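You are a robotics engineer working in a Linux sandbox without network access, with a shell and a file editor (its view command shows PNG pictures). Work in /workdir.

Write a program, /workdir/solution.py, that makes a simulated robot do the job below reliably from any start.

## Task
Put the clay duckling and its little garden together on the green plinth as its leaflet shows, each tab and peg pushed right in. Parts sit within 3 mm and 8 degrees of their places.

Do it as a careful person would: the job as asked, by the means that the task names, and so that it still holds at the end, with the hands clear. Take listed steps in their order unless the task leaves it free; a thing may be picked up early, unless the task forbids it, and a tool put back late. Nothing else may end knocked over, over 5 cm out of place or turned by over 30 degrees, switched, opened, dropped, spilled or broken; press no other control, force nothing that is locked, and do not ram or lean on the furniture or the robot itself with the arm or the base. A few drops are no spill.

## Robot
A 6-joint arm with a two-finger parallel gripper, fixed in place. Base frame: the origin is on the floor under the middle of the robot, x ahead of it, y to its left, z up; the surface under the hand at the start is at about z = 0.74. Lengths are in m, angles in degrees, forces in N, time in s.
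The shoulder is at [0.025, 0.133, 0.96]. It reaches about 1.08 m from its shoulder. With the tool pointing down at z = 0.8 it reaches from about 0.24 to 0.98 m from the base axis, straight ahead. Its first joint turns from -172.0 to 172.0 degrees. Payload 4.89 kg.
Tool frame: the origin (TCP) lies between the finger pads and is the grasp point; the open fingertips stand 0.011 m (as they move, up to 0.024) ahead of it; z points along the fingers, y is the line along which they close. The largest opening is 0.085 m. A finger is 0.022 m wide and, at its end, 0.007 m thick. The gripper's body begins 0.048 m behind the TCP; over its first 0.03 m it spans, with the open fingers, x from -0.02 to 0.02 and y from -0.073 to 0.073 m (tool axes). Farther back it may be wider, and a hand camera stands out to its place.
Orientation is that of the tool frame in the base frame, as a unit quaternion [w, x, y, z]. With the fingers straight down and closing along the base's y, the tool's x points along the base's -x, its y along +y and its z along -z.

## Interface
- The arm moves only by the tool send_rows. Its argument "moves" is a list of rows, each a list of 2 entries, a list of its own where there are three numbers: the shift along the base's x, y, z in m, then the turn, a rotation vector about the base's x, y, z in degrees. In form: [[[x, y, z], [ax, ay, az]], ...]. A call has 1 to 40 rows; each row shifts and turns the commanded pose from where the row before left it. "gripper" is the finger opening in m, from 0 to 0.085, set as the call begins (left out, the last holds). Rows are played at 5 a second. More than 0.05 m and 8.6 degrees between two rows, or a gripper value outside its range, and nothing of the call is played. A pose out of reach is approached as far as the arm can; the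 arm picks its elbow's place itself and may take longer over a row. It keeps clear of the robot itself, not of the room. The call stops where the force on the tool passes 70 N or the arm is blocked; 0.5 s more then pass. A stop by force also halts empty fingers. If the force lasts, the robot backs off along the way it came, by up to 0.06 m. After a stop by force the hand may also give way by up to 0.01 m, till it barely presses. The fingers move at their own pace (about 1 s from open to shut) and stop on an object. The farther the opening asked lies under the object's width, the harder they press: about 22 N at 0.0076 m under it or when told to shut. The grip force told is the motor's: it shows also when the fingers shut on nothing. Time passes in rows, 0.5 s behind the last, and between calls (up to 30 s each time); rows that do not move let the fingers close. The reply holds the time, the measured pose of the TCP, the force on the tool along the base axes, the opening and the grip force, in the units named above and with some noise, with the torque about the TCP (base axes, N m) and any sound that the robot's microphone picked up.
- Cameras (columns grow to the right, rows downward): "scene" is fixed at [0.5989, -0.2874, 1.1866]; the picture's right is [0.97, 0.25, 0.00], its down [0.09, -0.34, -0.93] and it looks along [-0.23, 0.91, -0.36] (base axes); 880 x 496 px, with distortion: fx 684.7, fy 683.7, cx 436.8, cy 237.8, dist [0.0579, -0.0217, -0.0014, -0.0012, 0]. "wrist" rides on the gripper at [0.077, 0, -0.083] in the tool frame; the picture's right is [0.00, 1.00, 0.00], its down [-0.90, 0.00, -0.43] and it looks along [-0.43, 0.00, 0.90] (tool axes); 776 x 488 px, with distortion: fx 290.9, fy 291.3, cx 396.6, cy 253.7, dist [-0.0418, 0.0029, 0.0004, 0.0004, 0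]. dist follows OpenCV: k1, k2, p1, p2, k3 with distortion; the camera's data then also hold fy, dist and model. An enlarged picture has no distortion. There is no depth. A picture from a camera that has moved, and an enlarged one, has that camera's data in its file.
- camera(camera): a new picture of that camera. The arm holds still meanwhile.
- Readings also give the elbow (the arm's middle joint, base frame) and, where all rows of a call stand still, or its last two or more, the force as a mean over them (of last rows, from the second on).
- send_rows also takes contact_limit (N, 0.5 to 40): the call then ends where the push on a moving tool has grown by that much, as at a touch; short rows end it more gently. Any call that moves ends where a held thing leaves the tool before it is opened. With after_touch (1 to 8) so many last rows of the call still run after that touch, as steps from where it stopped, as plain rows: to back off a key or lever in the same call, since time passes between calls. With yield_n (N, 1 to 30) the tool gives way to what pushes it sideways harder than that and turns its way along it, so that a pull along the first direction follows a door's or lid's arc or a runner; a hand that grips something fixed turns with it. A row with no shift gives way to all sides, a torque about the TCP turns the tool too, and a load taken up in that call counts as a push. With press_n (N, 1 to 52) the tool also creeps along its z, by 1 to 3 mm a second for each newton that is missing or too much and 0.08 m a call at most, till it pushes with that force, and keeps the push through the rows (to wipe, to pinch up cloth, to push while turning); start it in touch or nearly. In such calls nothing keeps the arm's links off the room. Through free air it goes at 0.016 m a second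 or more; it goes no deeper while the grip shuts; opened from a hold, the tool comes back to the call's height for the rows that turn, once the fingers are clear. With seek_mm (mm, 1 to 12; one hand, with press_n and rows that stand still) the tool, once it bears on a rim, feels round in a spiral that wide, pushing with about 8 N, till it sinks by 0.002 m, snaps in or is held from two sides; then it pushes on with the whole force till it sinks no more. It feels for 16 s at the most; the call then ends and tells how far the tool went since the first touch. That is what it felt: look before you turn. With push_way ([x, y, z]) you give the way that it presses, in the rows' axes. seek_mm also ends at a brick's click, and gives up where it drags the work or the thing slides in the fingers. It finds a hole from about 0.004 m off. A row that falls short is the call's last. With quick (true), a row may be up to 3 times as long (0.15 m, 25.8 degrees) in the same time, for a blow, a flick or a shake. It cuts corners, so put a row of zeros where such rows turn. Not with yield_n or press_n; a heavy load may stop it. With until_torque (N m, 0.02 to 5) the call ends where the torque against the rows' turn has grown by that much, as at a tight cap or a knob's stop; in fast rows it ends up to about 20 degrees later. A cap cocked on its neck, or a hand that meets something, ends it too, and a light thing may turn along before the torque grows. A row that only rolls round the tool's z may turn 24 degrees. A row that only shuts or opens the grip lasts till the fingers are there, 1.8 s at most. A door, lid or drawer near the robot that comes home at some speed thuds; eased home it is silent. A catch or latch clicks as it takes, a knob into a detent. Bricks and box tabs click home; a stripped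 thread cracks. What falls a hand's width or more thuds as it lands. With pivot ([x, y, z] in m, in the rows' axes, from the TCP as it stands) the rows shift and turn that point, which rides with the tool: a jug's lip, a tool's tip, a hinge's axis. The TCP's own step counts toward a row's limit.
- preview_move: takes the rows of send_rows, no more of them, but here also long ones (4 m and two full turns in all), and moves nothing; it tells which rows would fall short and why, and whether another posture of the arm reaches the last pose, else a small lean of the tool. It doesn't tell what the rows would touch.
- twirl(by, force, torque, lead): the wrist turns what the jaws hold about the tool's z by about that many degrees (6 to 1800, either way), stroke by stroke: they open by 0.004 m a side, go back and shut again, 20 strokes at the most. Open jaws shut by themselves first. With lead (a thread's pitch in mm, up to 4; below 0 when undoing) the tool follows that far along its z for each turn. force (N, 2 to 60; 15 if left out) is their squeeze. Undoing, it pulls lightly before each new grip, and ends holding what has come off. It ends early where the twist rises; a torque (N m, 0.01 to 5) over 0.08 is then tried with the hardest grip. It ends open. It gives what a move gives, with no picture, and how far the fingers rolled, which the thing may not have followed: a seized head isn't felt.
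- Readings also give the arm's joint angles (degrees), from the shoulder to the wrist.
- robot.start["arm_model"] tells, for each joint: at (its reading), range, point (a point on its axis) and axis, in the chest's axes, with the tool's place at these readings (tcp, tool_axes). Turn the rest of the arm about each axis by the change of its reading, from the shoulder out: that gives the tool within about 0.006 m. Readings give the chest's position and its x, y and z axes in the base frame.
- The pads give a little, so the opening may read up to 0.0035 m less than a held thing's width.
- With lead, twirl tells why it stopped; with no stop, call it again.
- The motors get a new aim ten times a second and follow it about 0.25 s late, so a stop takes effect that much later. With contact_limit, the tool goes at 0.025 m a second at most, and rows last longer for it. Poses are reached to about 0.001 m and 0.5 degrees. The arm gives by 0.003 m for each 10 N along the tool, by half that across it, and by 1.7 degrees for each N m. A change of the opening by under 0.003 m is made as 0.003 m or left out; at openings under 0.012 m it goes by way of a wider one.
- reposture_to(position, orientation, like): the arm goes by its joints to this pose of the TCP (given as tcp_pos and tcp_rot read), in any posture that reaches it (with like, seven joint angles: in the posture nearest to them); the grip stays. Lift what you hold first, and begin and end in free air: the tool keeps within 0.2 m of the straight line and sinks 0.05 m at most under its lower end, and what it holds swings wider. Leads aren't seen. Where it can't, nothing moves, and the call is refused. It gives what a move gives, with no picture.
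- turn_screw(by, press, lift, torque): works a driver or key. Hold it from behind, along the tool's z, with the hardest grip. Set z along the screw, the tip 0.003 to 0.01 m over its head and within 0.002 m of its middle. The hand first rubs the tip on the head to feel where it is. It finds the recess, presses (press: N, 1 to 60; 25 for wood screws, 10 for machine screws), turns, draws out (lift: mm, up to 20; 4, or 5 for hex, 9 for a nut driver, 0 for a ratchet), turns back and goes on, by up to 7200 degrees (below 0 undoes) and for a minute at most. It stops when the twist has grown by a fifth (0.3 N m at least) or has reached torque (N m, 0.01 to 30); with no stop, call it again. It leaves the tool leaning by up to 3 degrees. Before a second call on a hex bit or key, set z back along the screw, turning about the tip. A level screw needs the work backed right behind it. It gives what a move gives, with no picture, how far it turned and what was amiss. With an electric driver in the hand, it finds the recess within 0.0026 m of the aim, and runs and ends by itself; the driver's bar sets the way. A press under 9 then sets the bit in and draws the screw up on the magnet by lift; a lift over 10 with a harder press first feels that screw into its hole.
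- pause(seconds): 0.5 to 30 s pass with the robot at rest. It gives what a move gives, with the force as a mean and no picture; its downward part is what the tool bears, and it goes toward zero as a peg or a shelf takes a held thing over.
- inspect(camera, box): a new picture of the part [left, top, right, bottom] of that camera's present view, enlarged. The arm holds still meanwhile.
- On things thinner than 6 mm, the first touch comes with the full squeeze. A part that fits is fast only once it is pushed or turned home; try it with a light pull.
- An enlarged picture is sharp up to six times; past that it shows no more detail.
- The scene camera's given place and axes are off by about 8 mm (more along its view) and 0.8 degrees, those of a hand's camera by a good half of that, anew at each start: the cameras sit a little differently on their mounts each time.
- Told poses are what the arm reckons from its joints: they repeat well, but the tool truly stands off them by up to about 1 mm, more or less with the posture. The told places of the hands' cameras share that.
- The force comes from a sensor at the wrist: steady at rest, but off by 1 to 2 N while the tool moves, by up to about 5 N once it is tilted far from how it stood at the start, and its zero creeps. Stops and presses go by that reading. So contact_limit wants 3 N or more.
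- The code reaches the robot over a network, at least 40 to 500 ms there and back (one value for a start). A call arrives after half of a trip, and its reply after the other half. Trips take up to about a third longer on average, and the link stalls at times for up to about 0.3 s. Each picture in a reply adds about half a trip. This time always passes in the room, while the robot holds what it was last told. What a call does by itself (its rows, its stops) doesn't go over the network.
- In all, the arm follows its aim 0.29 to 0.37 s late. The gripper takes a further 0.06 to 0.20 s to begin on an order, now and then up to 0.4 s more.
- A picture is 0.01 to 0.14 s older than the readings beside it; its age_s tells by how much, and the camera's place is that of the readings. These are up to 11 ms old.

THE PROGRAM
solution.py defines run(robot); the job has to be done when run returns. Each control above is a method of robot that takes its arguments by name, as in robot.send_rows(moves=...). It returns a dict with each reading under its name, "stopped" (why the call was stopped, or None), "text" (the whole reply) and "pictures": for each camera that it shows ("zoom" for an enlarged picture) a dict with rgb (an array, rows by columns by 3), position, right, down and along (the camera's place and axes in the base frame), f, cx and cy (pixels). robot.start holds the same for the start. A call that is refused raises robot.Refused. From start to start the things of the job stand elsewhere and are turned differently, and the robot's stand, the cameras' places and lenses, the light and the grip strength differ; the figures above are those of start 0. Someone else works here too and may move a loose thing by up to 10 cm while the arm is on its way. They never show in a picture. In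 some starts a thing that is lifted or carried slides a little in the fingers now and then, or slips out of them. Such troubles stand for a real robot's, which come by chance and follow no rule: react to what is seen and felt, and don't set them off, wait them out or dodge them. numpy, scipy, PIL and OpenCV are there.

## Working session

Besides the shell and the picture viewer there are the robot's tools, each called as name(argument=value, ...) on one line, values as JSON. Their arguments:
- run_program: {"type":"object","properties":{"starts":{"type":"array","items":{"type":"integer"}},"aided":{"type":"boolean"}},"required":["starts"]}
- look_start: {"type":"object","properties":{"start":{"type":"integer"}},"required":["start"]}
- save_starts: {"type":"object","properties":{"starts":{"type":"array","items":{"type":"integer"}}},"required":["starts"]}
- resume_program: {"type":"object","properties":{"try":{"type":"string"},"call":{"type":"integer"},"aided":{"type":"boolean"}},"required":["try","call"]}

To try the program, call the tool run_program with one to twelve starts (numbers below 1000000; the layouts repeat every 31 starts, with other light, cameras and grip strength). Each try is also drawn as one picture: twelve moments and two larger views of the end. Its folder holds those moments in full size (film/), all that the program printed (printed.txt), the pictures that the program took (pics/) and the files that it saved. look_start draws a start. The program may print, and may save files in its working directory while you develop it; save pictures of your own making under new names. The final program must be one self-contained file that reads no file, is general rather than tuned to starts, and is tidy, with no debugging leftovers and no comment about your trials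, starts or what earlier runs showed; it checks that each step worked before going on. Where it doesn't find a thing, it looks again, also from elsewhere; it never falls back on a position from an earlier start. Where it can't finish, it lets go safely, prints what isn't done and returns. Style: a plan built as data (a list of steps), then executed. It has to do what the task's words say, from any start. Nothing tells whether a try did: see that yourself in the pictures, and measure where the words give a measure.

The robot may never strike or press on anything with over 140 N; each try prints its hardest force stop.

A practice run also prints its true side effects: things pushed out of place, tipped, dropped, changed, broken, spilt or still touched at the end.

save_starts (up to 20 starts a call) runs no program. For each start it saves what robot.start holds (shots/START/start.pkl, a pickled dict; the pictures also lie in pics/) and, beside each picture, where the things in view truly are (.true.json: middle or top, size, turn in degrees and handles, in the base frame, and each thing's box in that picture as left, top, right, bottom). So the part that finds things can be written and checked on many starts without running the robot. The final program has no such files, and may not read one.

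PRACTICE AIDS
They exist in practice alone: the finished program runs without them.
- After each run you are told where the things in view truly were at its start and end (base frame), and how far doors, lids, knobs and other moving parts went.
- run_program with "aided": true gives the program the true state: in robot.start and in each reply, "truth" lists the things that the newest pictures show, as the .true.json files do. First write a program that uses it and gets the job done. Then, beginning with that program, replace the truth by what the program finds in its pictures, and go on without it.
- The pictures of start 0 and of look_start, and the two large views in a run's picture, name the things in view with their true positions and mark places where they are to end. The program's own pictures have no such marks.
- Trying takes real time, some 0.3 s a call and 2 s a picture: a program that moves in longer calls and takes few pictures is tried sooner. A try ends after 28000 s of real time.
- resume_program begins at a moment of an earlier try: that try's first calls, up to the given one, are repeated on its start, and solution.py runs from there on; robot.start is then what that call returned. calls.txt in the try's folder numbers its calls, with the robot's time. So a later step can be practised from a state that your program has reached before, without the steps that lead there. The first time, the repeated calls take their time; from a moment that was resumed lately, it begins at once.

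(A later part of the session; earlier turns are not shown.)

```bash
cd /workdir && cat src/e_search.py src/f_kin.py src/g_room.py
```

```text
# ---------------------------------------------------------------- finding things

def best_rectangle(votes, size, cell):
    """Where a rectangle covers the most votes and has the fewest round it: their mean, its turn, its middle's cell."""
    reach = int(np.hypot(*size) / 2 / cell) + 4
    offsets = np.stack(np.meshgrid(*[np.arange(-reach, reach + 1) * cell] * 2, [0]), -1)[:, :, 0]
    found = []
    for yaw in range(0, 180, 2):
        outside = (abs(apply(turn(Z, -yaw), offsets))[..., :2] - size / 2).max(-1) / cell
        inside = np.clip(0.5 - outside, 0, 1)
        stencil = 3 * inside - 2 * np.clip(3.5 - outside, 0, 1)
        match = cv2.filter2D(votes.astype(np.float32), -1, stencil, borderType=cv2.BORDER_CONSTANT)
        found.append((match.max() / inside.sum(), yaw, match.argmax()))
    return max(found)


def level_grid(middle, span, cell):
    steps = np.arange(-span, span, cell)
    return np.stack(np.meshgrid(middle[0] + steps, middle[1] + steps, [middle[2]]), -1)[:, :, 0]


def locate(part, views, middle, span, cell):
    """The pose in which a flat part's top best covers its paint, within a span round a point on the table."""
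    grid, size = level_grid([*middle[:2], TABLE], span, cell), np.ptp(part.shape.corners[0], axis=0)
    votes, voters = 0, 0.2
    for view in views:
        pixels = view.project(grid + size[2] * Z)
        seen = view.shows(pixels) & ~view.screened(grid.reshape(-1, 3) + 0.025 * Z).reshape(grid.shape[:2])
        votes, voters = votes + seen * (painted(hue_of(view.colours(pixels)), part.paint) - 0.2), voters + seen
    score, yaw, k = best_rectangle(votes / voters, size[:2], cell)
    thing = Thing(part, shift(grid.reshape(-1, 3)[k]) @ turn(Z, yaw))
    thing.score = score / 0.8
    return thing


def socket_turn(thing, view):
    """By how many degrees the dark socket in a part's underside is turned from its x; None if it doesn't show."""
    light = view.colours(view.project(apply(thing.pose, level_grid([0, 0, 0], 11 * MM, 0.25 * MM)))).sum(-1)
    score, yaw, _ = best_rectangle(1 - light / np.median(light), np.array(SOCKET) * MM, 0.25 * MM)
    return yaw if score > 0.12 else None


def blots(view, paint):
    """The middles and areas (px) of the spots of that paint on the open ground of a view."""
    mask = (painted(view.hue, paint) & view.ground).astype(np.uint8)
    pixel = (view.eye[2] - TABLE) / view.f
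    mask = cv2.morphologyEx(mask, cv2.MORPH_OPEN, np.ones((max(2, round(3 * MM / pixel)),) * 2))
    _, _, stats, middles = cv2.connectedComponentsWithStats(mask)
    return [(at, area) for at, area in zip(middles[1:], stats[1:, 4]) if area * pixel ** 2 > 45 * MM ** 2]


class Patch:
    """The square of a view round a point, at a fixed scale, as maps of the paints."""
    SCALE, HALF = 0.4 * MM, 125

    def __init__(self, view, point):
        self.view = view
        self.zoom = pixel_size(view, point) / self.SCALE
        self.origin = view.project(point) - self.HALF / self.zoom
        grid = np.stack(np.meshgrid(*[np.arange(2 * self.HALF + 1.0)] * 2), -1) / self.zoom + self.origin
        rgb = view.colours(grid)
        column, row = np.clip(np.rint(grid), 0, view.size - 1).astype(int).transpose(2, 0, 1)
        self.seen = view.shows(grid) & view.ground[row, column]
        light = rgb.sum(-1) + 10
        around = cv2.morphologyEx(light, cv2.MORPH_CLOSE, np.ones((23, 23), np.uint8))
        self.dark = np.clip((0.78 - light / around) / 0.2, 0, 1)
        self.hue = hue_of(rgb)

    def map(self, paint):
        if paint == 'dark':
            return self.dark
        return np.where(self.seen, likeness(self.hue, PAINT_NAMES.index(paint)), 0.5).astype(np.float32)

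    def place(self, points):
        return (self.view.project(points) - self.origin) * self.zoom

    def blot(self, paint):
        """The middle of the nearest area of that paint; if that is cut off, it is taken to go on beyond the cut."""
        mask = cv2.morphologyEx(np.uint8(painted(self.hue, paint) & self.seen), cv2.MORPH_OPEN, np.ones((7, 7)))
        count, labels, stats, middles = cv2.connectedComponentsWithStats(mask)
        good = [k for k in range(1, count) if stats[k, 4] * self.SCALE ** 2 > 30 * MM ** 2]
        if not good:
            return None
        rows, columns = np.nonzero(np.isin(labels, good))
        nearest = np.hypot(rows - self.HALF, columns - self.HALF).argmin()
        k = labels[rows[nearest], columns[nearest]]
        border = (cv2.dilate(np.uint8(labels == k), np.ones((7, 7))) > 0) & (labels != k)
        cut = np.argwhere(border & ~self.seen)[:, ::-1] - middles[k]
        return middles[k] + cut.sum(0) / max(len(cut), 1) * min(len(cut) / (0.39 * border.sum() + 1e-9), 1) ** 4


def meet(eyes, rays, near):
    """The point nearest to all the rays, drawn slightly toward a first guess."""
    across = [np.eye(3) - np.outer(ray, ray) for ray in rays]
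    return np.linalg.solve(sum(across) + 0.002 * np.eye(3), sum(a @ e for a, e in zip(across, eyes)) + 0.002 * near)


@cache
def orientations(part, resting):
    """Rotations that cover the ways in which the part rests on a table, or else all ways in which it may lie."""
    if resting:
        poses = [turn(Z, a) @ align(up, Z) for up in part.rests for a in range(0, 360, 6)]
    elif part.round or part.blind:
        poses = [align(Z, axis) for axis in ball_points(400)]
    else:
        poses = [turn(Z, a) @ align(up, Z) for up in ball_points(170) for a in range(0, 360, 18)
                 if len(part.turns) == 1 or up[1] > -0.1]
    return np.array(poses)[:, :3, :3]


def search(part, rotations, patches, near, tries):
    """Poses of the part round a point that explain the colours in the patches, the best first."""
    points, normals, paints, areas = part.spots
    found = [(patch, patch.blot(part.paint)) for patch in patches]
    found = [(patch, blot) for patch, blot in found if blot is not None]
    if not found:
        return []
    centre = meet([p.view.eye for p, _ in found], [p.view.rays(b / p.zoom + p.origin) for p, b in found], near)
    main = paints == PAINT_NAMES.index(part.paint)
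    core = points[main].mean(0)
    scores = np.zeros(len(rotations))
    for patch, blot in found:
        sight = unit(patch.view.eye - centre)
        weight = (np.maximum((sight @ rotations) @ normals.T, 0) * areas).astype(np.float32)
        flatten = (patch.place(centre + MM * np.eye(3)) - patch.place(centre)).T / MM
        pixels = (flatten @ rotations).astype(np.float32) @ (points - core).T.astype(np.float32)
        mass = weight * main
        pixels += (blot - np.einsum('nk,nik->ni', mass, pixels) / mass.sum(1)[:, None])[:, :, None]
        column, row = np.clip(pixels + 0.5, 0, 2 * Patch.HALF).astype(np.int16).swapaxes(0, 1)
        own = patch.map(part.paint)
        for k in np.unique(paints):
            paint = PAINT_NAMES[k]
            value = 2 * patch.map(paint) - 1
            if paint != 'dark' and paint != part.paint:
                value = np.where(own > 0.5, 0, value * (0.4 if paint == 'wood' else 1))
            value = cv2.GaussianBlur(value.astype(np.float32), (0, 0), 2.5)
            mine = paints == k
            scores += (weight[:, mine] * (value[row[:, mine], column[:, mine]] + 0.6 * (paint == 'dark'))).sum(1)
    poses = []
    for k in np.argsort(-scores)[:300]:
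        T = pose(rotations[k], centre - rotations[k] @ core)
        if all(part.turn_between(T, other) > 22 for other in poses):
            poses.append(T)
            if len(poses) == tries:
                break
    return poses


def lowest(thing):
    return apply(thing.pose, thing.part.shape.points)[:, 2].min()


def stem_evidence(thing, view):
    """How much more of the outline of a part's stem is found in the view than would be by chance (m)."""
    line, pixel = contour(thing, view, 120), pixel_size(view, thing.middle)
    offset, sure, _ = seek_edges(view, line, 1.2 * MM / pixel)
    hits = np.minimum(sure / 0.3, 1) / (1 + (offset * pixel / MM) ** 2)
    return (hits - 0.3)[line.paint == PAINT_NAMES.index('wood')].sum() * line.spacing * pixel


def swivel(thing, views, loyalty):
    """Turns a ball about its centre to where its stem shows best, if that beats its present pose by the loyalty (m).

    Down on the table it has to touch the top, and its rests are the likelier ways to lie.
    """
    def merit(T):
        thing.pose = T
        if down and abs(lowest(thing) - TABLE) > 3.5 * MM:
            return -np.inf
        return sum(stem_evidence(thing, view) for view in views) + 6 * MM * (down and part.at_rest(T))

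    part, core = thing.part, thing.part.grip.mean(0)
    centre = apply(thing.pose, core)
    down = centre[2] < TABLE + 0.02
    rotations = [*(orientations(part, True) if down else []), *orientations(part, False)]
    poses = [thing.pose] + [pose(R, centre - R @ core) for R in rotations]
    merits = [merit(T) for T in poses]
    merits[0] = max(merits[0], -MM if np.isfinite(merits[0]) else -1) + loyalty
    thing.pose = poses[np.argmax(merits)]


def identify(paint, views, near, tries, guesses=()):
    """The part of that paint, and its pose, that best matches the views round a point."""
    patches = [Patch(view, near) for view in views]
    trials = [(Thing(part, T), leeway) for part in LOOSE_PARTS if part.paint == paint for leeway in (RESTING, FREE)
              for T in search(part, orientations(part, leeway is RESTING), patches, near, tries)]
    trials += [(Thing(old.part, old.pose), RESTING if old.part.at_rest(old.pose) else FREE) for old in guesses]
    for reaches, keep in (((4, 3, 2), 5), ((2, 1.5, 1, 0.8, 0.7), 1)):
        for thing, leeway in trials:
            fit([thing], [leeway], views, reaches)
            sunk = np.clip((TABLE - lowest(thing)) / (6 * MM) - 0.4, 0, 1)
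            resting = leeway is RESTING and thing.part.at_rest(thing.pose)
            thing.evidence += abs(thing.evidence) * (0.2 * resting - sunk)
        trials = sorted(trials, key=lambda trial: -trial[0].evidence)[:keep]
    return trials[0][0] if trials else None


def grope(part, views, near, chance):
    """The part's best pose round a point, found by fitting random poses and then random variations of the best."""
    core = part.grip.mean(0)
    best = [Thing(part, shift(near - core))]
    for scatter in (7, 3, 3, 3, 3, 3):
        trials = []
        for old in itertools.islice(itertools.cycle(best), 60):
            turned = turn(chance.normal(size=3), chance.uniform(0, 180), apply(old.pose, core)) @ old.pose
            thing = Thing(part, shift(chance.normal(0, scatter * MM, 3)) @ turned)
            thing.pose = shift(max(TABLE - lowest(thing), 0) * Z) @ thing.pose
            fit([thing], [FREE], views, (6, 4, 2.5, 1.5))
            trials.append(thing)
        best = sorted(best + trials, key=lambda thing: -thing.evidence if thing.score else np.inf)[:4]
    fit(best[:1], [FREE], views, (2, 1.5, 1, 0.8, 0.7))
    return best[0]


# ---------------------------------------------------------------- the arm's reach

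SHOULDER, EASY_REACH = np.array([0.06, 0, 0.96]), 0.985
UPPER_ARM, FOREARM, SIDE_STEP, WRIST_STEP, HAND = 0.425, 0.392, 0.134, 0.1, 0.242
JOINT_RANGE = np.array([[-160, 160], [-14, 100], [14, 150], [-30, 220], [24, 142], [-170, 170]])
LENS = pose(np.array([[0, -0.9025, -0.4308], [1, 0, 0], [0, -0.4308, 0.9025]]), [0.077, 0, -0.083])


def joints_for(T):
    """The six joint angles (degrees) for tool poses, elbow up; not a number where out of reach."""
    R = T[..., :3, :3]
    w = T[..., :3, 3] - HAND * R[..., 2] - SHOULDER
    radius = np.maximum(np.hypot(w[..., 0], w[..., 1]), 0.2)
    pan = np.arctan2(w[..., 1], w[..., 0]) - np.arcsin(SIDE_STEP / radius)
    out = np.stack([np.cos(pan), np.sin(pan), 0 * pan], -1)
    pitch = np.arctan2(-(R[..., 2] * out).sum(-1), -R[..., 2, 2])
    swing = np.arccos(np.clip((R[..., 2] * np.cross(Z, out)).sum(-1), -1, 1))
    step = out * np.cos(pitch)[..., None] - Z * np.sin(pitch)[..., None]
    roll = np.arctan2((R[..., 1] * step).sum(-1), -(R[..., 0] * step).sum(-1))
    w = w - WRIST_STEP * step
    far, high = (w * out).sum(-1), w[..., 2]
    bend = (far ** 2 + high ** 2 - UPPER_ARM ** 2 - FOREARM ** 2) / (2 * UPPER_ARM * FOREARM)
    elbow = np.arccos(np.where(abs(bend) < 1, bend, np.nan))
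    lift = np.arctan2(far, high) - np.arctan2(FOREARM * np.sin(elbow), UPPER_ARM + FOREARM * bend)
    return np.degrees(np.stack([pan, lift, elbow, lift + elbow - pitch, swing, roll], -1))


def past_mast(q):
    """By how much the first joint keeps the arm off the robot's own mast, which it clears better if bowed (degrees)."""
    return q[..., 0] - np.interp(q[..., 1], (26, 39, 46, 52, 60), (-107, -114, -120, -127, -140))


def spare_range(q):
    """The least distance of any joint from the end of its range or from the mast (degrees); negative if past it."""
    spare = np.minimum(q - JOINT_RANGE[:, 0], JOINT_RANGE[:, 1] - q).min(-1)
    return np.nan_to_num(np.minimum(spare, past_mast(q)), nan=-99)


def round_mast(T, spare=2.5):
    """The tool's pose, swung about the first joint just so far that the arm clears the mast."""
    lacking = spare - past_mast(joints_for(T))
    return turn(Z, lacking, SHOULDER) @ T if lacking > 0 else T


def posture(q):
    """For rows of joint angles: the tool's poses, and the arm as chains of points from the elbow out."""
    _, lift, elbow, wrist, swing, roll = np.radians(q).T[:, :, None]
    out = heading(q[:, 0])
    side, pitch = np.cross(Z, out), lift + elbow - wrist
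    step = out * np.cos(pitch) - Z * np.sin(pitch)
    z = side * np.cos(swing) - np.sin(swing) * (out * np.sin(pitch) + Z * np.cos(pitch))
    x = -step * np.cos(roll) - np.cross(z, step) * np.sin(roll)
    chain = np.cumsum(np.stack([SHOULDER + UPPER_ARM * (out * np.sin(lift) + Z * np.cos(lift)),
                                FOREARM * (out * np.sin(lift + elbow) + Z * np.cos(lift + elbow)),
                                SIDE_STEP * side, WRIST_STEP * step], 1), axis=1)
    return frames(np.cross(z, x), z, chain[:, -1] + HAND * z), chain


def fingertip(opening):
    """How far the fingertips stand ahead of the tool's origin."""
    return np.sqrt(0.0575 ** 2 - (opening / 2 - 0.0057) ** 2) - 0.033


def hand_boxes(opening, tip):
    """The hand's half on the +y side as boxes (low and high corners) in the tool frame, for each opening."""
    fixed = np.array([[[-11, 0, -38], [11, 7, 0]], [[-8, 0, -40], [8, 12.5, -8]], [[-16, 0, -62], [16, 26, -37]],
                      [[-21, -3, -70], [21, 36, -50]], [[-22, 0, -95], [22, 52, -62]], [[-22, 0, -70], [22, 22, -46]],
                      [[-61, 0, -128], [-32, 21, -78]], [[-22, 0, -105], [22, 67, -72]]]) * MM
    sideways, ahead = np.array([[1, 1, 1, 1, 0.55, 0, 0, 0.2], [1, 1, 1, 1, 0, 0, 0, 0]])[:, :, None, None]
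    boxes = fixed + np.multiply.outer(opening / 2, sideways * Y) + np.multiply.outer(tip, ahead * Z)
    boxes[..., 4:, 0, 1] = 0
    return boxes


def corners(boxes):
    """The corners of the boxes and of their mirror images on the -y side."""
    ends = np.array(list(itertools.product((0, 1), repeat=3)))
    points = boxes[..., ends, [0, 1, 2]]
    return np.concatenate([points, points * [1, -1, 1]], axis=-3)


# (x, y, z, radius) in the tool frame: the camera and its bracket, then the wrist
HAND_BALLS = np.array([[83, 0, -96, 27], [52, 0, -112, 15], [0, 0, -118, 47], [0, 0, -145, 48], [0, 0, -180, 54],
                       [0, 0, -212, 58]]) * MM


def hand_bottom(T, opening, slack=0.0):
    """The height of the hand's lowest point at each tool pose."""
    up = T[:, 2, :3].copy()
    up[:, 1] = -abs(up[:, 1])
    lows = np.empty(len(T))
    for rows in np.array_split(np.arange(len(T)), len(T) // 4000 + 1):
        boxes = hand_boxes(opening[rows] + slack, fingertip(opening[rows]))
        lows[rows] = (boxes * up[rows, None, None]).min(2).sum(-1).min(1)
    return T[:, 2, 3] + np.minimum(lows, (up @ HAND_BALLS[:, :3].T - HAND_BALLS[:, 3]).min(1))


# (weights of the chain's four points, radius)
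ARM_BALLS = np.array([[1, 0, 0, 0, 0.09], [0.7, 0.3, 0, 0, 0.07], [0.45, 0.55, 0, 0, 0.065], [0.22, 0.78, 0, 0, 0.06],
                      [0, 1.1, -0.1, 0, 0.075], [0, 0.5, 0.5, 0, 0.06], [0, 0, 1, 0, 0.078], [0, 0, 0.5, 0.5, 0.06],
                      [0, 0, 0, 1, 0.078]])


# ---------------------------------------------------------------- what stands in the way

BRUSH = 1.3 * MM  # flat tops count as lower by this, since the fingertips may brush them


def box_gap(points, low, high):
    """How far points lie outside a box (negative inside)."""
    x, y, z = (np.maximum(low[..., k] - points[..., k], points[..., k] - high[..., k]) for k in range(3))
    outside = np.sqrt(np.maximum(x, 0) ** 2 + np.maximum(y, 0) ** 2 + np.maximum(z, 0) ** 2)
    return outside + np.minimum(np.maximum(np.maximum(x, y), z), 0)


def moved(balls, T):
    centres = apply(T, balls[:, :3])
    return np.concatenate([centres, np.broadcast_to(balls[:, 3:], (*centres.shape[:-1], 1))], -1)


def rim(T, low, high, spacing):
    """Balls of no size along the upper and the upright edges of a box."""
    top = np.array([[low[0], low[1], high[2]], [high[0], low[1], high[2]], high, [low[0], high[1], high[2]]])
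    lines = list(zip(top, np.roll(top, 1, 0))) + [(p, [p[0], p[1], low[2]]) for p in top]
    points = np.vstack([np.linspace(a, b, int(np.linalg.norm(b - a) / spacing) + 1, endpoint=False) for a, b in lines])
    return np.c_[apply(T, points), np.zeros(len(points))]


class Obstacles:
    """Boxes (pose, low corner, high corner) and balls above a level, and how far the robot keeps from them.

    The gripper, whose touch is felt, may go into them by the leeway.
    """
    FAR = 25 * MM

    def __init__(self, level, boxes, balls, leeway=0.0):
        self.level, self.balls, self.leeway = level, np.vstack(balls), leeway
        self.boxes = [(inv(T), low, high) for T, low, high in boxes]

    def near(self, points, reach):
        """The balls that may lie within reach of any of the points."""
        low, high = points.reshape(-1, 3).min(0), points.reshape(-1, 3).max(0)
        return self.balls[box_gap(self.balls[:, :3], low, high) < reach + self.balls[:, 3] + self.FAR]

    def room(self, points):
        """How far points lie from all but the level."""
        gaps = [box_gap(apply(back, points), low, high) for back, low, high in self.boxes]
        return np.min([*gaps, (cdist(points, self.balls[:, :3]) - self.balls[:, 3]).min(1)], 0)

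    def from_boxes(self, points, radii=0):
        gap = np.minimum((points[..., 2] - radii).min(1) - self.level, self.FAR)
        for back, low, high in self.boxes:
            gap = np.minimum(gap, (box_gap(apply(back, points), low, high) - radii).min(1))
        return gap

    def from_balls(self, balls):
        """The least gap for each row of balls."""
        gap = self.from_boxes(balls[..., :3], balls[..., 3])
        for ball in balls.swapaxes(0, 1):
            others = self.near(ball[:, :3], ball[:, 3].max())
            if len(others):
                gap = np.minimum(gap, (cdist(ball[:, :3], others[:, :3]) - others[:, 3]).min(1) - ball[:, 3])
        return gap

    def gap(self, T, opening, slack=0.0, sweep=0.0, held=None, overreach=0.0):
        """The least gap round the robot at each tool pose; negative where it collides or doesn't reach.

        The fingers stand wider by the slack, the hand is swept back along its z, and held balls ride with it.
        """
        opening, q = np.broadcast_to(opening, len(T)), joints_for(T)
        gap = np.where(spare_range(q) > -overreach, hand_bottom(T, opening, slack) - self.level, -1)
        free = np.flatnonzero(gap > 0)
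        for rows in (free[k:k + 300] for k in range(0, len(free), 300)):
            boxes = hand_boxes(opening[rows] + slack, fingertip(opening[rows]))
            boxes[..., 0, 2] -= sweep
            points = apply(T[rows], corners(boxes).reshape(len(rows), -1, 3))
            arm = ARM_BALLS[:, :4] @ posture(q[rows])[1]
            balls = [moved(HAND_BALLS, T[rows]), np.dstack([arm, np.tile(ARM_BALLS[:, 4], (len(rows), 1))])]
            balls += [b - sweep * T[rows, None, :, 2] for b in (balls[0][:, ::5], balls[1][:, -3:]) if sweep]
            balls += [] if held is None else [moved(held, T[rows])]
            least = self.from_boxes(points)
            for k in range(boxes.shape[1]):
                others = self.near(points.reshape(len(rows), 2, -1, 8, 3)[:, :, k], 0)
                if len(others):
                    local = apply(inv(T[rows]), others[:, :3]).astype(np.float32)
                    local[..., 1] = abs(local[..., 1])
                    low, high = boxes[:, k, :, None].astype(np.float32).swapaxes(0, 1)
                    least = np.minimum(least, (box_gap(local, low, high) - others[:, 3]).min(1))
            gap[rows] = np.min([gap[rows], least + self.leeway, self.from_balls(np.hstack(balls))], 0)
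        return gap
```

```bash
cd /workdir && cat src/h_arm.py src/j_grasp.py
```

```text
# ---------------------------------------------------------------- moving the arm

class Setback(Exception):
    """Something didn't go as planned; the step is begun anew."""


def straight(A, B, stride):
    """The poses along a straight line from A to B, without A."""
    turning = rotvec(B[:3, :3] @ A[:3, :3].T)
    count = int(max(np.linalg.norm((B - A)[:3, 3]) / stride, np.degrees(np.linalg.norm(turning)) / 7.5) + 0.999)
    return [pose(Rotation.from_rotvec(turning * t).as_matrix() @ A[:3, :3], (A + t * (B - A))[:3, 3])
            for t in np.linspace(0, 1, max(count, 1) + 1)[1:]]


def divided(A, path, stride):
    """The path from A on, with more poses where its steps are too long."""
    return [T for a, b in zip([A] + path, path) for T in straight(a, b, stride)]


def swung(A, B):
    """The poses from A to B, without A, with all joints turning evenly."""
    ends = joints_for(np.array([A, B]))
    fine = posture(np.linspace(*ends, 60))[0]
    turning = Rotation.from_matrix(fine[1:, :3, :3] @ fine[:-1, :3, :3].swapaxes(1, 2)).magnitude()
    effort = np.maximum(np.linalg.norm(np.diff(fine[:, :3, 3], axis=0), axis=1) / 0.04, np.degrees(turning) / 7.4)
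    shares = np.interp(np.linspace(0, effort.sum(), int(effort.sum()) + 2), np.r_[0, np.cumsum(effort)],
                       np.linspace(0, 1, 60))
    return list(posture(ends[0] + np.outer(shares, ends[1] - ends[0]))[0][1:-1]) + [B]


def route(A, B, obstacles, hub, opening, held=None):
    """A path from A to B that keeps clear of the obstacles: up and toward the hub, across, and down."""
    def via(T, height, pull):
        at = T[:3, 3] + pull * (hub - T[:3, 3]) * [1, 1, 0]
        return round_mast(pose(T[:3, :3], [at[0], at[1], max(at[2], obstacles.level + height)]))

    if np.isnan(joints_for(B)).any():
        return None
    overreach = 2 + max(-spare_range(joints_for(np.array([A, B]))).min(), 0)
    ends = obstacles.gap(np.array([A, B]), opening, held=held, overreach=overreach)
    best, choice = -6 * MM, None
    options = sorted(itertools.product((0.11, 0.15, 0.19, 0.24, 0.31), (0, 0.15, 0.4, 0.9), (0, 0.15, 0.4, 0.9)),
                     key=lambda o: o[0] + 0.2 * (o[1] + o[2]))
    for height, pull_out, pull_in in options:
        first, second = via(A, height, pull_out), via(B, height, pull_in)
        if spare_range(joints_for(np.array([first, second]))).min() < max(1.9 - overreach, -90):
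            continue
        path = straight(A, first, 0.025) + swung(first, second) + [second] + straight(second, B, 0.025)
        path = divided(A, [round_mast(T) for T in path[:-1]] + [B], 0.042)
        poses = np.array(divided(A, path, 0.014))
        from_ends = cdist(poses[:, :3, 3], [A[:3, 3], B[:3, 3]])
        needed = np.minimum(14 * MM, (ends + 0.1 * from_ends).min(1) - 1.5 * MM)
        gaps = obstacles.gap(poses, opening, held=held, overreach=overreach)
        low = (poses[:, 2, 3] < obstacles.level + 0.085) & (from_ends.min(1) > 0.09)
        spare = (gaps - needed).min() - 4 * MM * low.any()
        if spare >= 0:
            return path
        if spare > best and gaps.min() > min(ends.min() - MM, 2 * MM):
            best, choice = spare, path
    return choice


class Arm:
    """Plays paths on the robot.  The aim is the pose last commanded, the pose the one last read,
    and the tare the force that was read in free air.
    """

    def __init__(self, robot):
        self.robot = robot
        self.read(robot.start)
        self.aim, self.tare = self.pose, self.force

    def read(self, reply):
        self.pose = pose(Rotation.from_quat(np.roll(reply['tcp_rot'], -1)).as_matrix(), reply['tcp_pos'])
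        self.force, self.opening = np.array(reply.get('mean force', reply['force'])), reply['opening']
        self.joints = np.delete(reply['joint angles'], 2)

    def unfold(self):
        """Brings the arm into the posture that its moves are planned for, if it stands in another."""
        if abs(self.joints - joints_for(self.pose)).max() < 10:
            return
        for spare, rise in itertools.product((8, 20, 35), (0.06, 0.12, 0)):
            T = round_mast(shift(rise * Z) @ self.pose, spare)
            with suppress(self.robot.Refused):
                self.read(self.robot.reposture_to(
                    position=T[:3, 3].tolist(), like=np.insert(joints_for(T), 2, 0).tolist(),
                    orientation=np.roll(Rotation.from_matrix(T[:3, :3]).as_quat(), 1).tolist()))
                self.aim = self.pose
                return
        raise Setback('the arm cannot be unfolded')

    def play(self, path, touching=False, **options):
        """Follows the poses and comes to rest.  A contact limit ends it at a touch; any other stop is a setback."""
        path = [self.aim] + list(path) + [path[-1]] * 2
        rows = [[(b - a)[:3, 3].tolist(), np.degrees(rotvec(b[:3, :3] @ a[:3, :3].T)).tolist()]
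                for a, b in zip(path, path[1:])]
        for k in range(0, len(rows), 40):
            reply = self.robot.send_rows(moves=rows[k:k + 40], **options)
            self.read(reply)
            stop = reply['stopped'] or ('out of reach' if 'out of reach' in reply['text'] else None)
            if stop:
                self.aim = self.pose
                if 'contact_limit' in options and 'as much as was asked' in stop:
                    return
                raise Setback(f"the arm was stopped ({stop.split(';')[0]})")
        self.aim = path[-1]
        if not touching:
            error = rotvec(self.pose @ inv(self.aim))
            self.aim = pose(Rotation.from_rotvec(0.3 * error).as_matrix() @ self.aim[:3, :3],
                            (0.7 * self.aim + 0.3 * self.pose)[:3, 3])

    def line(self, T, stride=0.02, **options):
        self.play(straight(self.aim, T, stride), **options)

    def move_by(self, way, stride=0.02, **options):
        self.line(shift(way) @ self.aim, stride, **options)

    def grip(self, opening):
        self.read(self.robot.send_rows(moves=[[[0, 0, 0], [0, 0, 0]]], gripper=float(np.clip(opening, 0, 0.085))))

    def feel(self, direction, way, limit, stride=1.5 * MM):
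        """Moves in short steps, yielding sideways, till the push reaches the limit (N); tells how far it went."""
        start, gone = self.pose[:3, 3], 0
        for _ in range(int(3 * way / stride) + 6):
            force = self.force - self.tare
            push, gone = -force @ direction, (self.pose[:3, 3] - start) @ direction
            side = force + push * direction
            if gone > way - 0.2 * MM or (push > limit and np.linalg.norm(side) < 0.4 * push):
                break
            ahead = min(stride, way - gone, max(limit + 1.5 - push, 0) * 0.3 * MM) * (np.linalg.norm(side) < 3)
            self.move_by(ahead * direction + 0.12 * MM * side, touching=True)
        return gone


# ---------------------------------------------------------------- choosing a grip

# The tool's pose in the part's frame, the width gripped, how much wider the fingers come, the part's goal,
# the whole cost, and the share of it that is for the pick-up.
Grasp = namedtuple('Grasp', 'pose width slack goal cost risk')
PAD, STANDOFF, HOVER, APPROACH = 11 * MM, 35 * MM, 7 * MM, 20 * MM
SQUEEZE, LETTING_GO = 11 * MM, 4.5 * MM


def short_of(value, enough, scale):
    return (np.maximum(enough - value, 0) / scale) ** 2


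def pinches(thing, points, rough=False):
    """Tool poses in the part's frame that pinch these points across level lines or its own axis; widths and costs.

    A rough pinch closes over the part's middle, however askew the points are that it meets.
    """
    ring, down = heading(np.arange(0, 360, 7.5)), -thing.pose[2, :3]
    axes = ring if abs(down[2]) > 0.996 else np.vstack([ring, ring @ thing.pose[:3, :3]])
    reach = axes @ points.T
    weights = [np.exp((side - side.max(1)[:, None]) / (0.3 * MM)) for side in (-reach, reach)]
    contacts = np.stack([w @ points / w.sum(1)[:, None] for w in weights], 1)
    skew = np.degrees(np.arccos(np.clip((unit(contacts[:, 1] - contacts[:, 0]) * axes).sum(1), -1, 1)))
    wobble = (skew / 14) ** 2 if rough else np.where(skew < 20, (skew / 12) ** 2 + (skew / 13) ** 4, np.inf)
    if rough:
        middle = thing.part.shape.middle
        contacts = middle + ((contacts - middle) * axes[:, None]).sum(2, keepdims=True) * axes[:, None]
    usable = np.flatnonzero((wobble < np.inf) & (abs(axes @ down) < 0.6))
    k, lean, across, deep = map(np.ravel, np.meshgrid(usable, np.radians(np.arange(-67.5, 68, 7.5)),
                                                      np.array([-7.6, -6.4, -4, 0, 4, 6.4, 7.6]) * MM,
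                                                      np.array([1.6, 2.4, 3.2, 4.3, 6, 10]) * MM))
    y, width, middle = axes[k], np.ptp(reach, axis=1)[k], contacts[k].mean(1)
    level = unit(np.cross(y, down))
    z = np.cos(lean)[:, None] * np.cross(level, y) + np.sin(lean)[:, None] * level
    x, half = np.cross(y, z), contacts[k, 1] - middle
    ahead = deep + abs((half * z).sum(1))
    margins = np.array([deep, PAD - abs(across) - abs((half * x).sum(1))])
    cost = short_of(margins, 6 * MM, 1.8 * MM).sum(0) + wobble[k] * (1 + short_of(margins, 4 * MM, 1.5 * MM).sum(0))
    cost += (y @ down / 0.25) ** 2 + 10 * abs(across)
    firm = (margins[1] > 2 * MM) & (margins.sum(0) > 6 * MM)
    origins = middle + z * (ahead - fingertip(width))[:, None] - x * across[:, None]
    return frames(y[firm], z[firm], origins[firm]), width[firm], cost[firm]


def makeshifts(thing):
    """Pinches that only serve to move the part: by its stem, or anyhow over its middle.

    They are best made from straight above, since a part that is squeezed out flies the way the fingers point.
    """
    kinds = [pinches(thing, stem) for stem in thing.part.stems] + [pinches(thing, thing.part.shape.points, True)]
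    G, width, cost = map(np.concatenate, zip(*kinds))
    return G, width, cost + 3 + 10 * np.linalg.norm((thing.pose @ G)[:, :2, 2], axis=1)


def misgivings(G, part, spurned):
    """The cost of pinches for being like those that went wrong before."""
    cost = np.zeros(len(G))
    for old in spurned:
        unlike = np.inf
        for S in part.turns @ old:
            turned = 2 - abs(G[:, :3, 1] @ S[:3, 1]) - G[:, :3, 2] @ S[:3, 2]
            unlike = np.minimum(unlike, turned / 0.2 + ((G[:, :3, 3] - S[:3, 3]) ** 2).sum(1) / (12 * MM) ** 2)
        cost += 3 * np.exp(-unlike)
    return cost


def awkwardness(T):
    """The cost of tool poses for their lean and for joints near their ends."""
    spare = spare_range(joints_for(T))
    return np.where(spare > 3, 1.2 * (1 + T[:, 2, 2]) + short_of(spare, 15, 8), np.inf)


def tightness(gap):
    return np.where(gap > 0.4 * MM, short_of(gap, 3.5 * MM, 2 * MM), np.inf)


def picks(thing, pinched, obstacles, spurned=()):
    """Those of the pinches that can take the thing from where it lies: poses, widths, slacks and costs."""
    G, width, cost = pinched
    T = thing.pose @ G
    rows = np.flatnonzero(hand_bottom(T, width) > obstacles.level)
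    G, T, width = G[rows], T[rows], width[rows]
    cost = cost[rows] + np.maximum(awkwardness(T), awkwardness(T @ shift(-STANDOFF * Z)))
    tight = np.full((2, len(T)), np.inf)
    slacks = np.array([4.5, 9]) * MM
    own = Obstacles(0, [], [moved(np.pad(thing.part.spots[0][:150], ((0, 0), (0, 1))), thing.pose)])
    rows = np.flatnonzero(cost < np.inf)
    for k, slack in enumerate(slacks):
        tight[k, rows] = tightness(obstacles.gap(T[rows], width[rows], slack, STANDOFF)) + 0.7 * (k == 0)
        rows = rows[tight[k, rows] < np.inf]
    cost = cost + tight.min(0) + misgivings(G, thing.part, spurned)
    rows = np.flatnonzero(cost < np.inf)
    rows = rows[own.gap(T[rows], width[rows], 0, STANDOFF) > -0.8 * MM]
    return G[rows], width[rows], slacks[tight.argmin(0)[rows]], cost[rows]


def best_grasp(picked, goals, surcharges, depth, obstacles, allowance=0.0):
    """The cheapest of the picks for putting the part at one of the goals, coming from so far out along its z."""
    G, width, slack, cost = picked
    best, surcharges = Grasp(None, 0, 0, None, np.inf, 0), np.broadcast_to(surcharges, len(goals))
    kinds = np.unique(goals[:, 2].round(5), axis=0, return_inverse=True)[1]
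    for alike in sorted((np.flatnonzero(kinds == k) for k in set(kinds)), key=lambda j: surcharges[j].min()):
        if not len(G) or surcharges[alike].min() + cost.min() > best.cost:
            break
        low = tightness(hand_bottom(goals[alike[0]] @ G, width, LETTING_GO) - obstacles.level + allowance)
        usable = np.flatnonzero(cost + low + surcharges[alike].min() < best.cost)
        bounds = np.array([(cost + low)[usable] + surcharges[j] + awkwardness(goals[j] @ G[usable]) for j in alike])
        order = np.argsort(bounds, axis=None)[:min((bounds < best.cost).sum(), 40000)]
        for start in range(0, len(order), 400):
            j, k = np.unravel_index(order[start:start + 400], bounds.shape)
            total, j, k = bounds[j, k], alike[j], usable[k]
            if total[0] + 0.1 > best.cost:
                break
            total += tightness(obstacles.gap(goals[j] @ G[k], width[k], LETTING_GO, STANDOFF) + allowance) - low[k]
            free = total < np.inf
            before, farther = ((goals[j] @ shift((depth + way) * Z) @ G[k])[free] for way in (HOVER, APPROACH))
            total[free] += tightness(obstacles.gap(before, width[k][free]) + allowance - 1.5 * MM)
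            total[free] += 0.3 * awkwardness(farther)
            if total.min() < best.cost:
                j, k = j[total.argmin()], k[total.argmin()]
                best = Grasp(G[k], width[k], slack[k], goals[j], total.min(), cost[k])
    return None if best.pose is None else best


def raking_pose(thing, way, obstacles, chance):
    """The tool's pose that sets the shut fingertips far back on the part to draw it that way, and its cost."""
    points, ahead = apply(thing.pose, thing.part.spots[0]), unit(way)
    crest = np.average(points, 0, np.exp((points[:, 2] - TABLE) / MM))
    rear = ((crest - points) @ ahead).max() + 4 * MM
    lean, azimuth, spin, short = map(np.ravel, np.meshgrid(np.radians([1, 15, 27, 33, 39, 46, 53]), range(0, 360, 15),
                                                           range(0, 360, 90), np.arange(0, rear + 6 * MM, MM)))
    z = heading(azimuth) * np.sin(lean)[:, None] - np.outer(np.cos(lean), Z)
    T = frames(heading(azimuth + spin), z, 0 * z)
    edge = fingertip(0) * z - np.einsum('nij,nj->ni', T[:, :3, :2], np.sign(T[:, 2, :2].round(3)) * [PAD, 7 * MM])
    T[:, :3, 3] = [*crest[:2], max(crest[2] - 6 * MM, TABLE + 4 * MM)] - np.outer(rear - short, ahead) - edge
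    cost = short / (1.5 * MM) + awkwardness(T) + chance.random(len(T))
    for share in (0, 0.5, 1):
        free = cost < np.inf
        cost[free] += tightness(obstacles.gap(shift(share * way) @ T[free], 0)) / 2
    return T[cost.argmin()], cost.min()
```

```bash
cd /workdir && cat src/i_shop.py
```

```text
# ---------------------------------------------------------------- the workplace as the robot knows it

def gaze(target, directions, distance, rights):
    """Tool poses whose camera sees the target from those directions, a little above the fingers."""
    own = frames(Y, LENS[:3, :3] @ [0, -0.18, 1], LENS[:3, 3])
    return frames(rights, -directions, target + directions * distance) @ inv(own)


class Workplace:
    """Keeps track of where everything is, moves the arm through it and looks at it.

    The hold is the held part's pose in the tool frame; done has the part of each finished step by the step's name.
    The more setbacks there have been in a step, the more the places to look from are varied.
    """
    SURVEY = [(0.26, -0.17), (0.26, 0.09), (0.02, 0.09), (-0.21, 0.11), (-0.21, -0.16), (0.02, -0.17)]
    HUB = np.array([0.08, -0.28, 0])

    def __init__(self, robot):
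        self.robot, self.arm = robot, Arm(robot)
        self.mounts, self.gains = {'wrist': np.eye(4), 'scene': np.eye(4)}, {'wrist': 1.0, 'scene': 1.0}
        self.scene_pose = View(robot.start['pictures']['scene']).told
        self.mat = self.leaflet = self.plinth = self.held = self.hold = None
        self.blocks, self.loose, self.done = [], [], {}
        self.calibrated, self.outdated, self.setbacks, self.leeway = False, True, 0, 0.0
        self.chance = np.random.default_rng(0)

    @property
    def built(self):
        return list(self.done.values())

    def on_mat(self, xs, ys, zs=(0,)):
        """The points of a grid that is given in the mat's frame."""
        return apply(self.mat.pose, np.array([*itertools.product(xs, ys, zs)]))

    def carried(self):
        """The held part, where it is now."""
        self.held.pose = self.arm.pose @ self.hold
        return self.held

    # ------------------------------------------------------------ moving

    def obstacles(self, but=()):
        """All that stands in the way but those things; till the plinth is found, the table counts as covered."""
        boxes = [(self.mat.pose, *corners) for corners in FURNITURE]
        balls = [rim(T, low * [1, 1, 0], high * [0.6, 1, 1], 0.015) for T, low, high in boxes[2:4]]
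        if self.plinth is None:
            boxes += [(self.mat.pose, np.array([-1, -0.35, -1]), np.array([1, 1, 0.13])),
                      (self.mat.pose, np.array([-0.25, 0.2, -1]), np.array([1, 1, 0.28]))]
            return Obstacles(TABLE, boxes, balls)
        sheet = (self.leaflet.pose, np.array([-0.212, -0.003, -0.01]), np.array([0.212, 0.12, 0.303]))
        slabs = [(t.pose, t.part.shape.corners[0].min(0), t.part.shape.corners[0].max(0) - BRUSH * Z)
                 for t in [self.plinth, *self.blocks]]
        post = np.array([[x, 10, z, 4.6] for x in (-2.2, 2.2) for z in range(24, POST_TOP - 1, 5)]) * MM
        balls += [rim(sheet[0] @ turn(X, 90), [-0.212, -0.01, -0.1], [0.212, 0.303, 0.003], 0.012)]
        balls += [rim(*slab, 0.006) for slab in slabs] + [moved(post, self.plinth.pose)]
        balls += [moved(t.part.beads + [0, 0, 0, 0 if t.near else MM], t.pose)
                  for t in self.built + self.loose if t not in but]
        return Obstacles(TABLE - BRUSH, boxes + [sheet] + slabs, balls, self.leeway)

    def held_beads(self):
        return None if self.held is None else moved(self.held.part.beads, self.hold)

    def disengage(self):
        """Moves the hand a short way into the open: upward, unless another line is freer."""
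        ways, lengths = np.vstack([Z, -self.arm.aim[:3, 2], ball_points(100)]), np.array([6, 12, 20, 32]) * MM
        T = np.array([shift(way * length) @ self.arm.aim for way in ways for length in lengths])
        gaps = self.obstacles().gap(T, self.arm.opening, held=self.held_beads()).reshape(len(ways), -1)
        merit = np.minimum(gaps, lengths / 5).sum(1) + 0.03 * gaps[:, -1] + 5 * MM * ways[:, 2]
        self.arm.move_by(lengths[-1] * ways[merit.argmax()], 0.006)

    def go(self, T, opening=None):
        """Takes the tool to a pose by a free path, with the fingers set on the way."""
        obstacles, held, widest = self.obstacles(), self.held_beads(), max(self.arm.opening, opening or 0)
        if obstacles.gap(T[None], self.arm.opening if opening is None else opening)[0] > -3 * MM:
            for _ in range(2):
                path = route(self.arm.aim, T, obstacles, apply(self.mat.pose, self.HUB), widest, held)
                if path is not None:
                    return self.arm.play(path, **({} if opening is None else {'gripper': opening}))
                self.disengage()
        raise Setback('there is no free path')

    # ------------------------------------------------------------ looking

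    def hand(self):
        """The hand and the arm behind it, as a thing that blocks the sight."""
        opening, chain = self.arm.opening, posture(np.nan_to_num(joints_for(self.arm.pose[None])))[1][0]
        links = zip(apply(inv(self.arm.pose), ARM_BALLS[:, :4] @ chain) / MM, ARM_BALLS[:, 4] / MM)
        pieces = [*corners(hand_boxes(opening - 1.5 * MM, fingertip(opening) + MM)) / MM,
                  prism((80, 80, -330), (80, 80, -95)), *[blob(centre, radius, 30) for centre, radius in links]]
        return Thing(Part('hand', 'dark', [('dark', piece) for piece in pieces]), self.arm.pose)

    def picture(self, camera, point=None, half=None):
        """A new view; given a point, enlarged to show half a picture's height (m) round it."""
        start = self.robot.start['pictures'][camera]
        size = np.array(start['rgb'].shape[1::-1])
        low, high = np.zeros(2), size
        if point is not None:
            told = self.arm.pose @ LENS if camera == 'wrist' else self.scene_pose
            local = apply(inv(told @ self.mounts[camera]), point)
            extent = np.clip(half / local[2] * start['f'] * size / size[1], size / 14, size / 2)
            middle = np.clip(local[:2] / local[2] * start['f'] + [start['cx'], start['cy']], extent, size - extent)
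            low, high = middle - extent, middle + extent
        box = np.clip([low, high], 0, size).round(1).ravel().tolist()
        picture = self.robot.inspect(camera=camera, box=box)['pictures']['zoom']
        view = View(picture, self.mounts[camera], self.gains[camera], (0.3 if camera == 'wrist' else 0.8) * MM)
        view.hand = self.hand()
        if self.held is not None:
            self.carried()
        self.screen([view])
        return view

    def screen(self, views):
        """Tells the views what may hide things, and which of their pixels show open ground."""
        fixed = [t for t in [self.leaflet, self.plinth, *self.blocks, self.held] if t is not None]
        for view in views:
            view.screens = [view.hand, *fixed, *self.built, *self.loose]
            if self.leaflet is not None:
                pixels = np.stack(np.meshgrid(*[np.arange(1.5, n, 4) for n in view.size]), -1)
                floor = view.on_level(pixels, TABLE).reshape(-1, 3)
                free = box_gap(apply(inv(self.mat.pose), floor), *WORK_AREA) < 0
                for thing in [view.hand, self.leaflet, *self.built, *self.loose]:
                    free[free] = ~thing.hides(view.eye, floor[free])
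                free = cv2.erode(free.reshape(pixels.shape[:2]).astype(np.uint8), np.ones((3, 3)))
                view.ground = cv2.resize(free, tuple(view.size), interpolation=cv2.INTER_NEAREST) > 0

    def view_from_near(self, target, distance, half=None, tilt=20, others=(), but=None, turned=False):
        """Goes where the hand's camera sees the target well and unlike the other views, and takes a picture."""
        tilts, azimuths, rolls = map(np.ravel, np.meshgrid([1, 12, 24, 36, 48], range(0, 360, 24), range(0, 360, 24)))
        directions = heading(azimuths) * np.sin(np.radians(tilts))[:, None] + np.outer(np.cos(np.radians(tilts)), Z)
        T = gaze(target, directions, distance, heading(rolls))
        q = joints_for(T)
        gap = self.obstacles().gap(T, 0.085, held=self.held_beads())
        cost = abs(tilts - tilt) / 40 + np.nan_to_num(abs(q - joints_for(self.arm.aim)).max(1)) / 200
        cost += np.where((gap > 12 * MM) & (spare_range(q) > 4), 0, 100) + np.maximum(1 - spare_range(q) / 15, 0)
        cost += self.chance.random(len(T)) * min(self.setbacks, 5) * 0.4
        for view in others:
            cost += 2.5 * np.maximum(1 - np.degrees(np.arccos(directions @ unit(view.eye - target) * 0.999)) / 48, 0)
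            cost += turned * np.maximum(T[:, :3, 1] @ view.pose[:3, 0], 0) * 3
        if self.plinth is not None:
            ring = target + 12 * MM * np.vstack([heading(np.arange(0, 360, 60)), 0 * Z])
            for direction in np.unique(directions, axis=0):
                eye = target + distance * direction
                behind = ring - np.outer((ring[:, 2] - TABLE) / direction[2], direction) + (ring - target) / 1.5
                bad = self.leaflet.hides(eye, behind) | (box_gap(apply(inv(self.mat.pose), behind), *WORK_AREA) > 0)
                hidden = np.any([t.hides(eye, ring) for t in [self.leaflet, self.plinth, *self.blocks, *self.built,
                                                             *self.loose] if t is not but], axis=0)
                cost[(directions == direction).all(1)] += 2 * hidden.mean() + 1.5 * bad.mean()
        if cost.min() >= 100:
            raise Setback('no place to look from')
        self.go(T[cost.argmin()], None if self.held else 0.085)
        return self.picture('wrist', None if half is None else target, half)

    def find_mat(self):
        """Finds the mat from where the arm stands, then again from above it."""
        def seen_in(views, cell):
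            mat = locate(MAT, views, np.zeros(3), 1.3, cell)
            if mat.score > 0.12:
                self.mat = Thing(MAT, mat.pose @ turn(Z, 180 * (mat.pose[:3, 1] @ mat.pose[:3, 3] < 0)))
            return mat.score > 0.12

        for _ in range(4):
            if seen_in([self.picture('scene'), self.picture('wrist')], 8 * MM):
                above = [self.view_from_near(apply(self.mat.pose, np.array([0.05, -0.05, 0])), 0.44, tilt=0)]
                self.balance('wrist', above)
                if seen_in(above, 6 * MM):
                    return fit([self.mat], [UPRIGHT], above, (20, 12, 8, 5, 3))
            else:
                at = self.arm.aim[:3, 3]
                self.arm.line(shift(0.04 * Z - 0.15 * at * [1, 1, 0]) @ turn(Z, 20, at) @ self.arm.aim)
        raise Setback('the mat is not to be seen')

    def balance(self, camera, views):
        """Sets a camera's colours by the bare wood in front of the mat."""
        wood = self.on_mat(np.arange(-0.28, 0.5, 0.02), (-0.2, -0.26, -0.32))
        pixels = [view.project(wood) for view in views]
        samples = np.vstack([view.colours(at[None])[0][view.shows(at)] for view, at in zip(views, pixels)])
        samples = samples[likeness(hue_of(samples), PAINT_NAMES.index('wood')) > 0.3]
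        if len(samples) > 20:
            light = samples.sum(1)
            gain = WOOD / np.median(samples / light[:, None], 0) / np.median(light)
            self.gains[camera] *= gain
            for view in views:
                view.rgb *= gain

    def find_leaflet(self, views):
        """Finds the leaflet, which stands somewhere along the mat's far edge."""
        for view in views:
            view.screens = [view.hand]
        guesses = [Thing(LEAFLET, self.mat.pose @ shift([x, 0.165, 0]) @ LEAN) for x in np.arange(-0.02, 0.24, 0.03)]
        for guess in guesses:
            fit([guess], [(30, 2, 2)], views, (20, 14, 9, 5, 3))
        self.leaflet = Thing(EASEL, max(guesses, key=lambda guess: guess.score).pose)
        self.screen(views)

    def find_fixtures(self, views):
        """Finds the mat, the leaflet, the blocks and the plinth."""
        fit([self.mat], [UPRIGHT], views, (30, 20, 10, 5, 3, 2), mount=None if self.calibrated else (6, 0.6, 0.6))
        self.mounts['wrist'] = views[0].mount
        self.find_leaflet(views)
        left = self.mat.middle - 0.1 * self.mat.pose[:3, 0]
        self.blocks = [locate(block, views, left, 0.36, 4 * MM) for block in BLOCKS]
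        plinth = locate(PLINTH, views, self.mat.middle, 0.4, 4 * MM)
        guesses = [Thing(PLINTH, plinth.pose @ turn(Z, a)) for a in (0, 180)]
        if BODY.name in self.done:
            guesses = [min(guesses, key=lambda guess: turn_between(guess.pose, self.plinth.pose))]
        for view in views:
            view.screens = [view.hand, self.leaflet]
        for guess in self.blocks + guesses:
            fit([guess], [UPRIGHT], views, (8, 5, 3, 2, 1.5))
        plinth = max(guesses, key=lambda guess: guess.score)
        if plinth.score < 0.3:
            raise Setback('the plinth is not to be seen')
        self.plinth = self.plinth or plinth
        self.move(self.plinth, plinth.pose)
        self.screen(views)

    def move(self, fixture, T):
        """Notes a new pose of a block, or of the plinth with all that is built on it."""
        change = T @ inv(fixture.pose)
        for thing in [fixture, *self.built] if fixture is self.plinth else [fixture]:
            thing.pose = change @ thing.pose

    def follow(self, fixture, views):
        """Brings the pose of the plinth or a block up to date; tells whether the views show it near where it was."""
        noted, trials = fixture.pose, []
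        starts = [(0 * X, (1.5, 0.05, 1), ())] + [(way, (6, 0.05, 4), (8, 6)) for way in (X, -X, Y, -Y)]
        for way, leeway, farther in starts:
            fixture.pose = noted @ shift(6 * MM * way)
            fit([fixture], [leeway], views, (*farther, 4, 3, 2, 1.2, 0.8))
            trials.append((fixture.score * (0.9 if farther else 1), fixture.pose))
            if trials[0][0] > 0.7:
                break
        fixture.pose, (fixture.score, found) = noted, max(trials, key=lambda trial: trial[0])
        if fixture.score > 0.5:
            self.move(fixture, found)
        return fixture.score > 0.5

    def calibrate(self, views):
        """Corrects the mounts of both cameras against the plinth and the other fixtures."""
        near = []
        for _ in range(4):
            near.append(self.view_from_near(self.plinth.middle - 0.03 * Z, 0.3, 0.1, 30, near, self.plinth, True))
        fixtures, leaflet = [self.plinth, self.mat, *self.blocks], inv(self.mat.pose) @ self.leaflet.pose
        fit(fixtures, [(10, 0.1, 2)] * len(fixtures), views + near, (10, 7, 5, 3, 2, 1.5, 1, 0.8), mount=(6, 0.6, 0.6))
        self.mounts['wrist'], self.leaflet.pose = near[0].mount, self.mat.pose @ leaflet
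        scene = [self.picture('scene')]
        self.balance('scene', scene)
        fit([self.mat], [STILL], scene, (45, 35, 25, 18, 12, 8), mount=(10, 0.8, 0.8))
        self.mounts['scene'] = scene[0].mount
        scene.append(self.picture('scene', self.plinth.middle, 0.1))
        fit(fixtures, [STILL] * len(fixtures), scene, (10, 7, 5, 3, 2, 1.5, 1), mount=(8, 0.5, 0.5))
        self.mounts['scene'] = scene[0].mount

    def survey(self):
        """Looks over the whole table from above and notes everything on it anew."""
        if not self.calibrated:
            self.arm.unfold()
            self.find_mat()
        jitter = self.chance.uniform(-0.015, 0.015, (len(self.SURVEY), 2)) * min(self.setbacks, 4)
        places = np.pad(self.SURVEY + jitter, ((0, 0), (0, 1)))
        views = [self.view_from_near(place, 0.36, tilt=0) for place in apply(self.mat.pose, places)]
        self.loose = []
        if not self.calibrated:
            self.balance('wrist', views)
        self.find_fixtures(views)
        if not self.calibrated:
            self.take_stock(views, self.mat.middle, 1.0, 2)
            self.calibrate(views)
            self.calibrated, self.loose = True, []
        self.take_stock(views, self.mat.middle, 1.0, 4)
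        self.outdated = False

    def vacant(self, point):
        """Whether the point lies in no part, and not deep in a fixture."""
        return (all(t.distance(point) > 0 for t in [self.leaflet, *self.loose, *self.built])
                and all(t.distance(point) > -3.5 * MM for t in [self.plinth, *self.blocks]))

    def take_stock(self, views, centre, radius, tries):
        """Finds and lists the loose parts within a radius of a point; those that the views can't show stay as noted."""
        def showing(point):
            usable = [v for v in views if v.shows(v.project(point), 12) and not v.screened(point[None])[0]]
            return sorted(usable, key=lambda v: np.linalg.norm((v.eye - point)[:2]))[:3]

        def landing(view, pixel):
            low, high = (view.on_level(pixel, TABLE + height) for height in (14 * MM, 33 * MM))
            return high if any(t.hides(view.eye, low[None])[0] for t in [self.plinth, *self.blocks]) else low

        def add(paint, point, guesses=()):
            seen = showing(point)
            thing = identify(paint, seen, point, tries, guesses) if seen else None
            if thing is None:
                return
            thing.near = len(seen) > 1 and max(pixel_size(v, point) for v in seen) < 0.5 * MM
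            if thing.score > (0.3 if thing.near else 0.2) and self.vacant(thing.middle):
                found.append(thing)
                self.loose.append(thing)
                self.screen(views)

        former, found = [t for t in self.loose if np.linalg.norm((t.middle - centre)[:2]) < radius], []
        self.loose = [t for t in self.loose if t not in former]
        self.screen(views)
        for thing in sorted(former, key=lambda t: -t.part.shape.radius):
            if len(showing(thing.middle)) < 2:
                self.loose.append(thing)
                self.screen(views)
            else:
                add(thing.part.paint, thing.middle, [thing])
        for paint in dict.fromkeys(part.paint for part in sorted(LOOSE_PARTS, key=lambda p: -p.shape.radius)):
            tried = []
            while True:
                spots = [(area * pixel_size(view, point) ** 2 * view.rays(at)[2] ** 2, point) for view in views
                         for at, area in blots(view, paint) for point in [landing(view, at)]
                         if np.linalg.norm((point - centre)[:2]) < radius
                         and all(np.linalg.norm(point - other) > 8 * MM for other in tried)]
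                if not spots:
                    break
                tried.append(max(spots, key=lambda spot: spot[0])[1])
                add(paint, tried[-1])
            due = sum(step.part.paint == paint and step.name not in self.done for step in PLAN)
            surplus = sorted((t for t in self.loose if t.part.paint == paint), key=lambda t: -t.score)[due:]
            self.loose = [t for t in self.loose if t not in surplus or t.score > 0.45]
        return [t for t in found if t in self.loose]

    def examine(self, thing):
        """Near views of a thing from different sides, with the fixtures in them brought up to date."""
        views = []
        for _ in range(4 if thing.part.ball else 2):
            views.append(self.view_from_near(thing.middle, 0.21, 0.075, 24, views, thing))
        for fixture in [self.plinth, *self.blocks]:
            if fixture.distance(thing.middle) < 0.05:
                self.follow(fixture, views)
        return views

    def puzzle_out(self, part, views, point):
        """Seeks a part by its edges alone, in place of what was ill made out round a point; lists it if it is found."""
        noted, near = self.loose, [t for t in self.loose if np.linalg.norm(t.middle - point) < 0.025]
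        if any(t.score > 0.55 for t in near):
            return []
        self.loose = [t for t in noted if t not in near or t.part.paint != part.paint]
        self.screen(views)
        thing = grope(part, views, point, self.chance)
        found = [thing] if thing.score > 0.5 and self.vacant(thing.middle) else []
        self.loose, thing.near = self.loose + found if found else noted, True
        return found

    def find(self, part, point):
        """The loose part of that kind nearest to a point, freshly seen from near."""
        suspects = [t for t in self.loose if t.part is part or (self.setbacks and t.part.paint == part.paint)]
        for suspect in sorted(suspects, key=lambda t: (t.part is not part, np.linalg.norm(t.middle - point))):
            for _ in range(3):
                noted = suspect.middle
                views = self.examine(suspect)
                found = [t for t in self.take_stock(views, noted, 0.06, 20) if t.part is part and t.score > 0.42]
                found = found or self.puzzle_out(part, views, noted)
                if not found:
                    break
                suspect = min(found, key=lambda t: np.linalg.norm(t.middle - noted))
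                if np.linalg.norm(suspect.middle - noted) < 0.02:
                    if part.ball:
                        swivel(suspect, views, 2 * MM)
                    return suspect
        self.outdated = True
        raise Setback(f'no {part.name} is to be seen')
```

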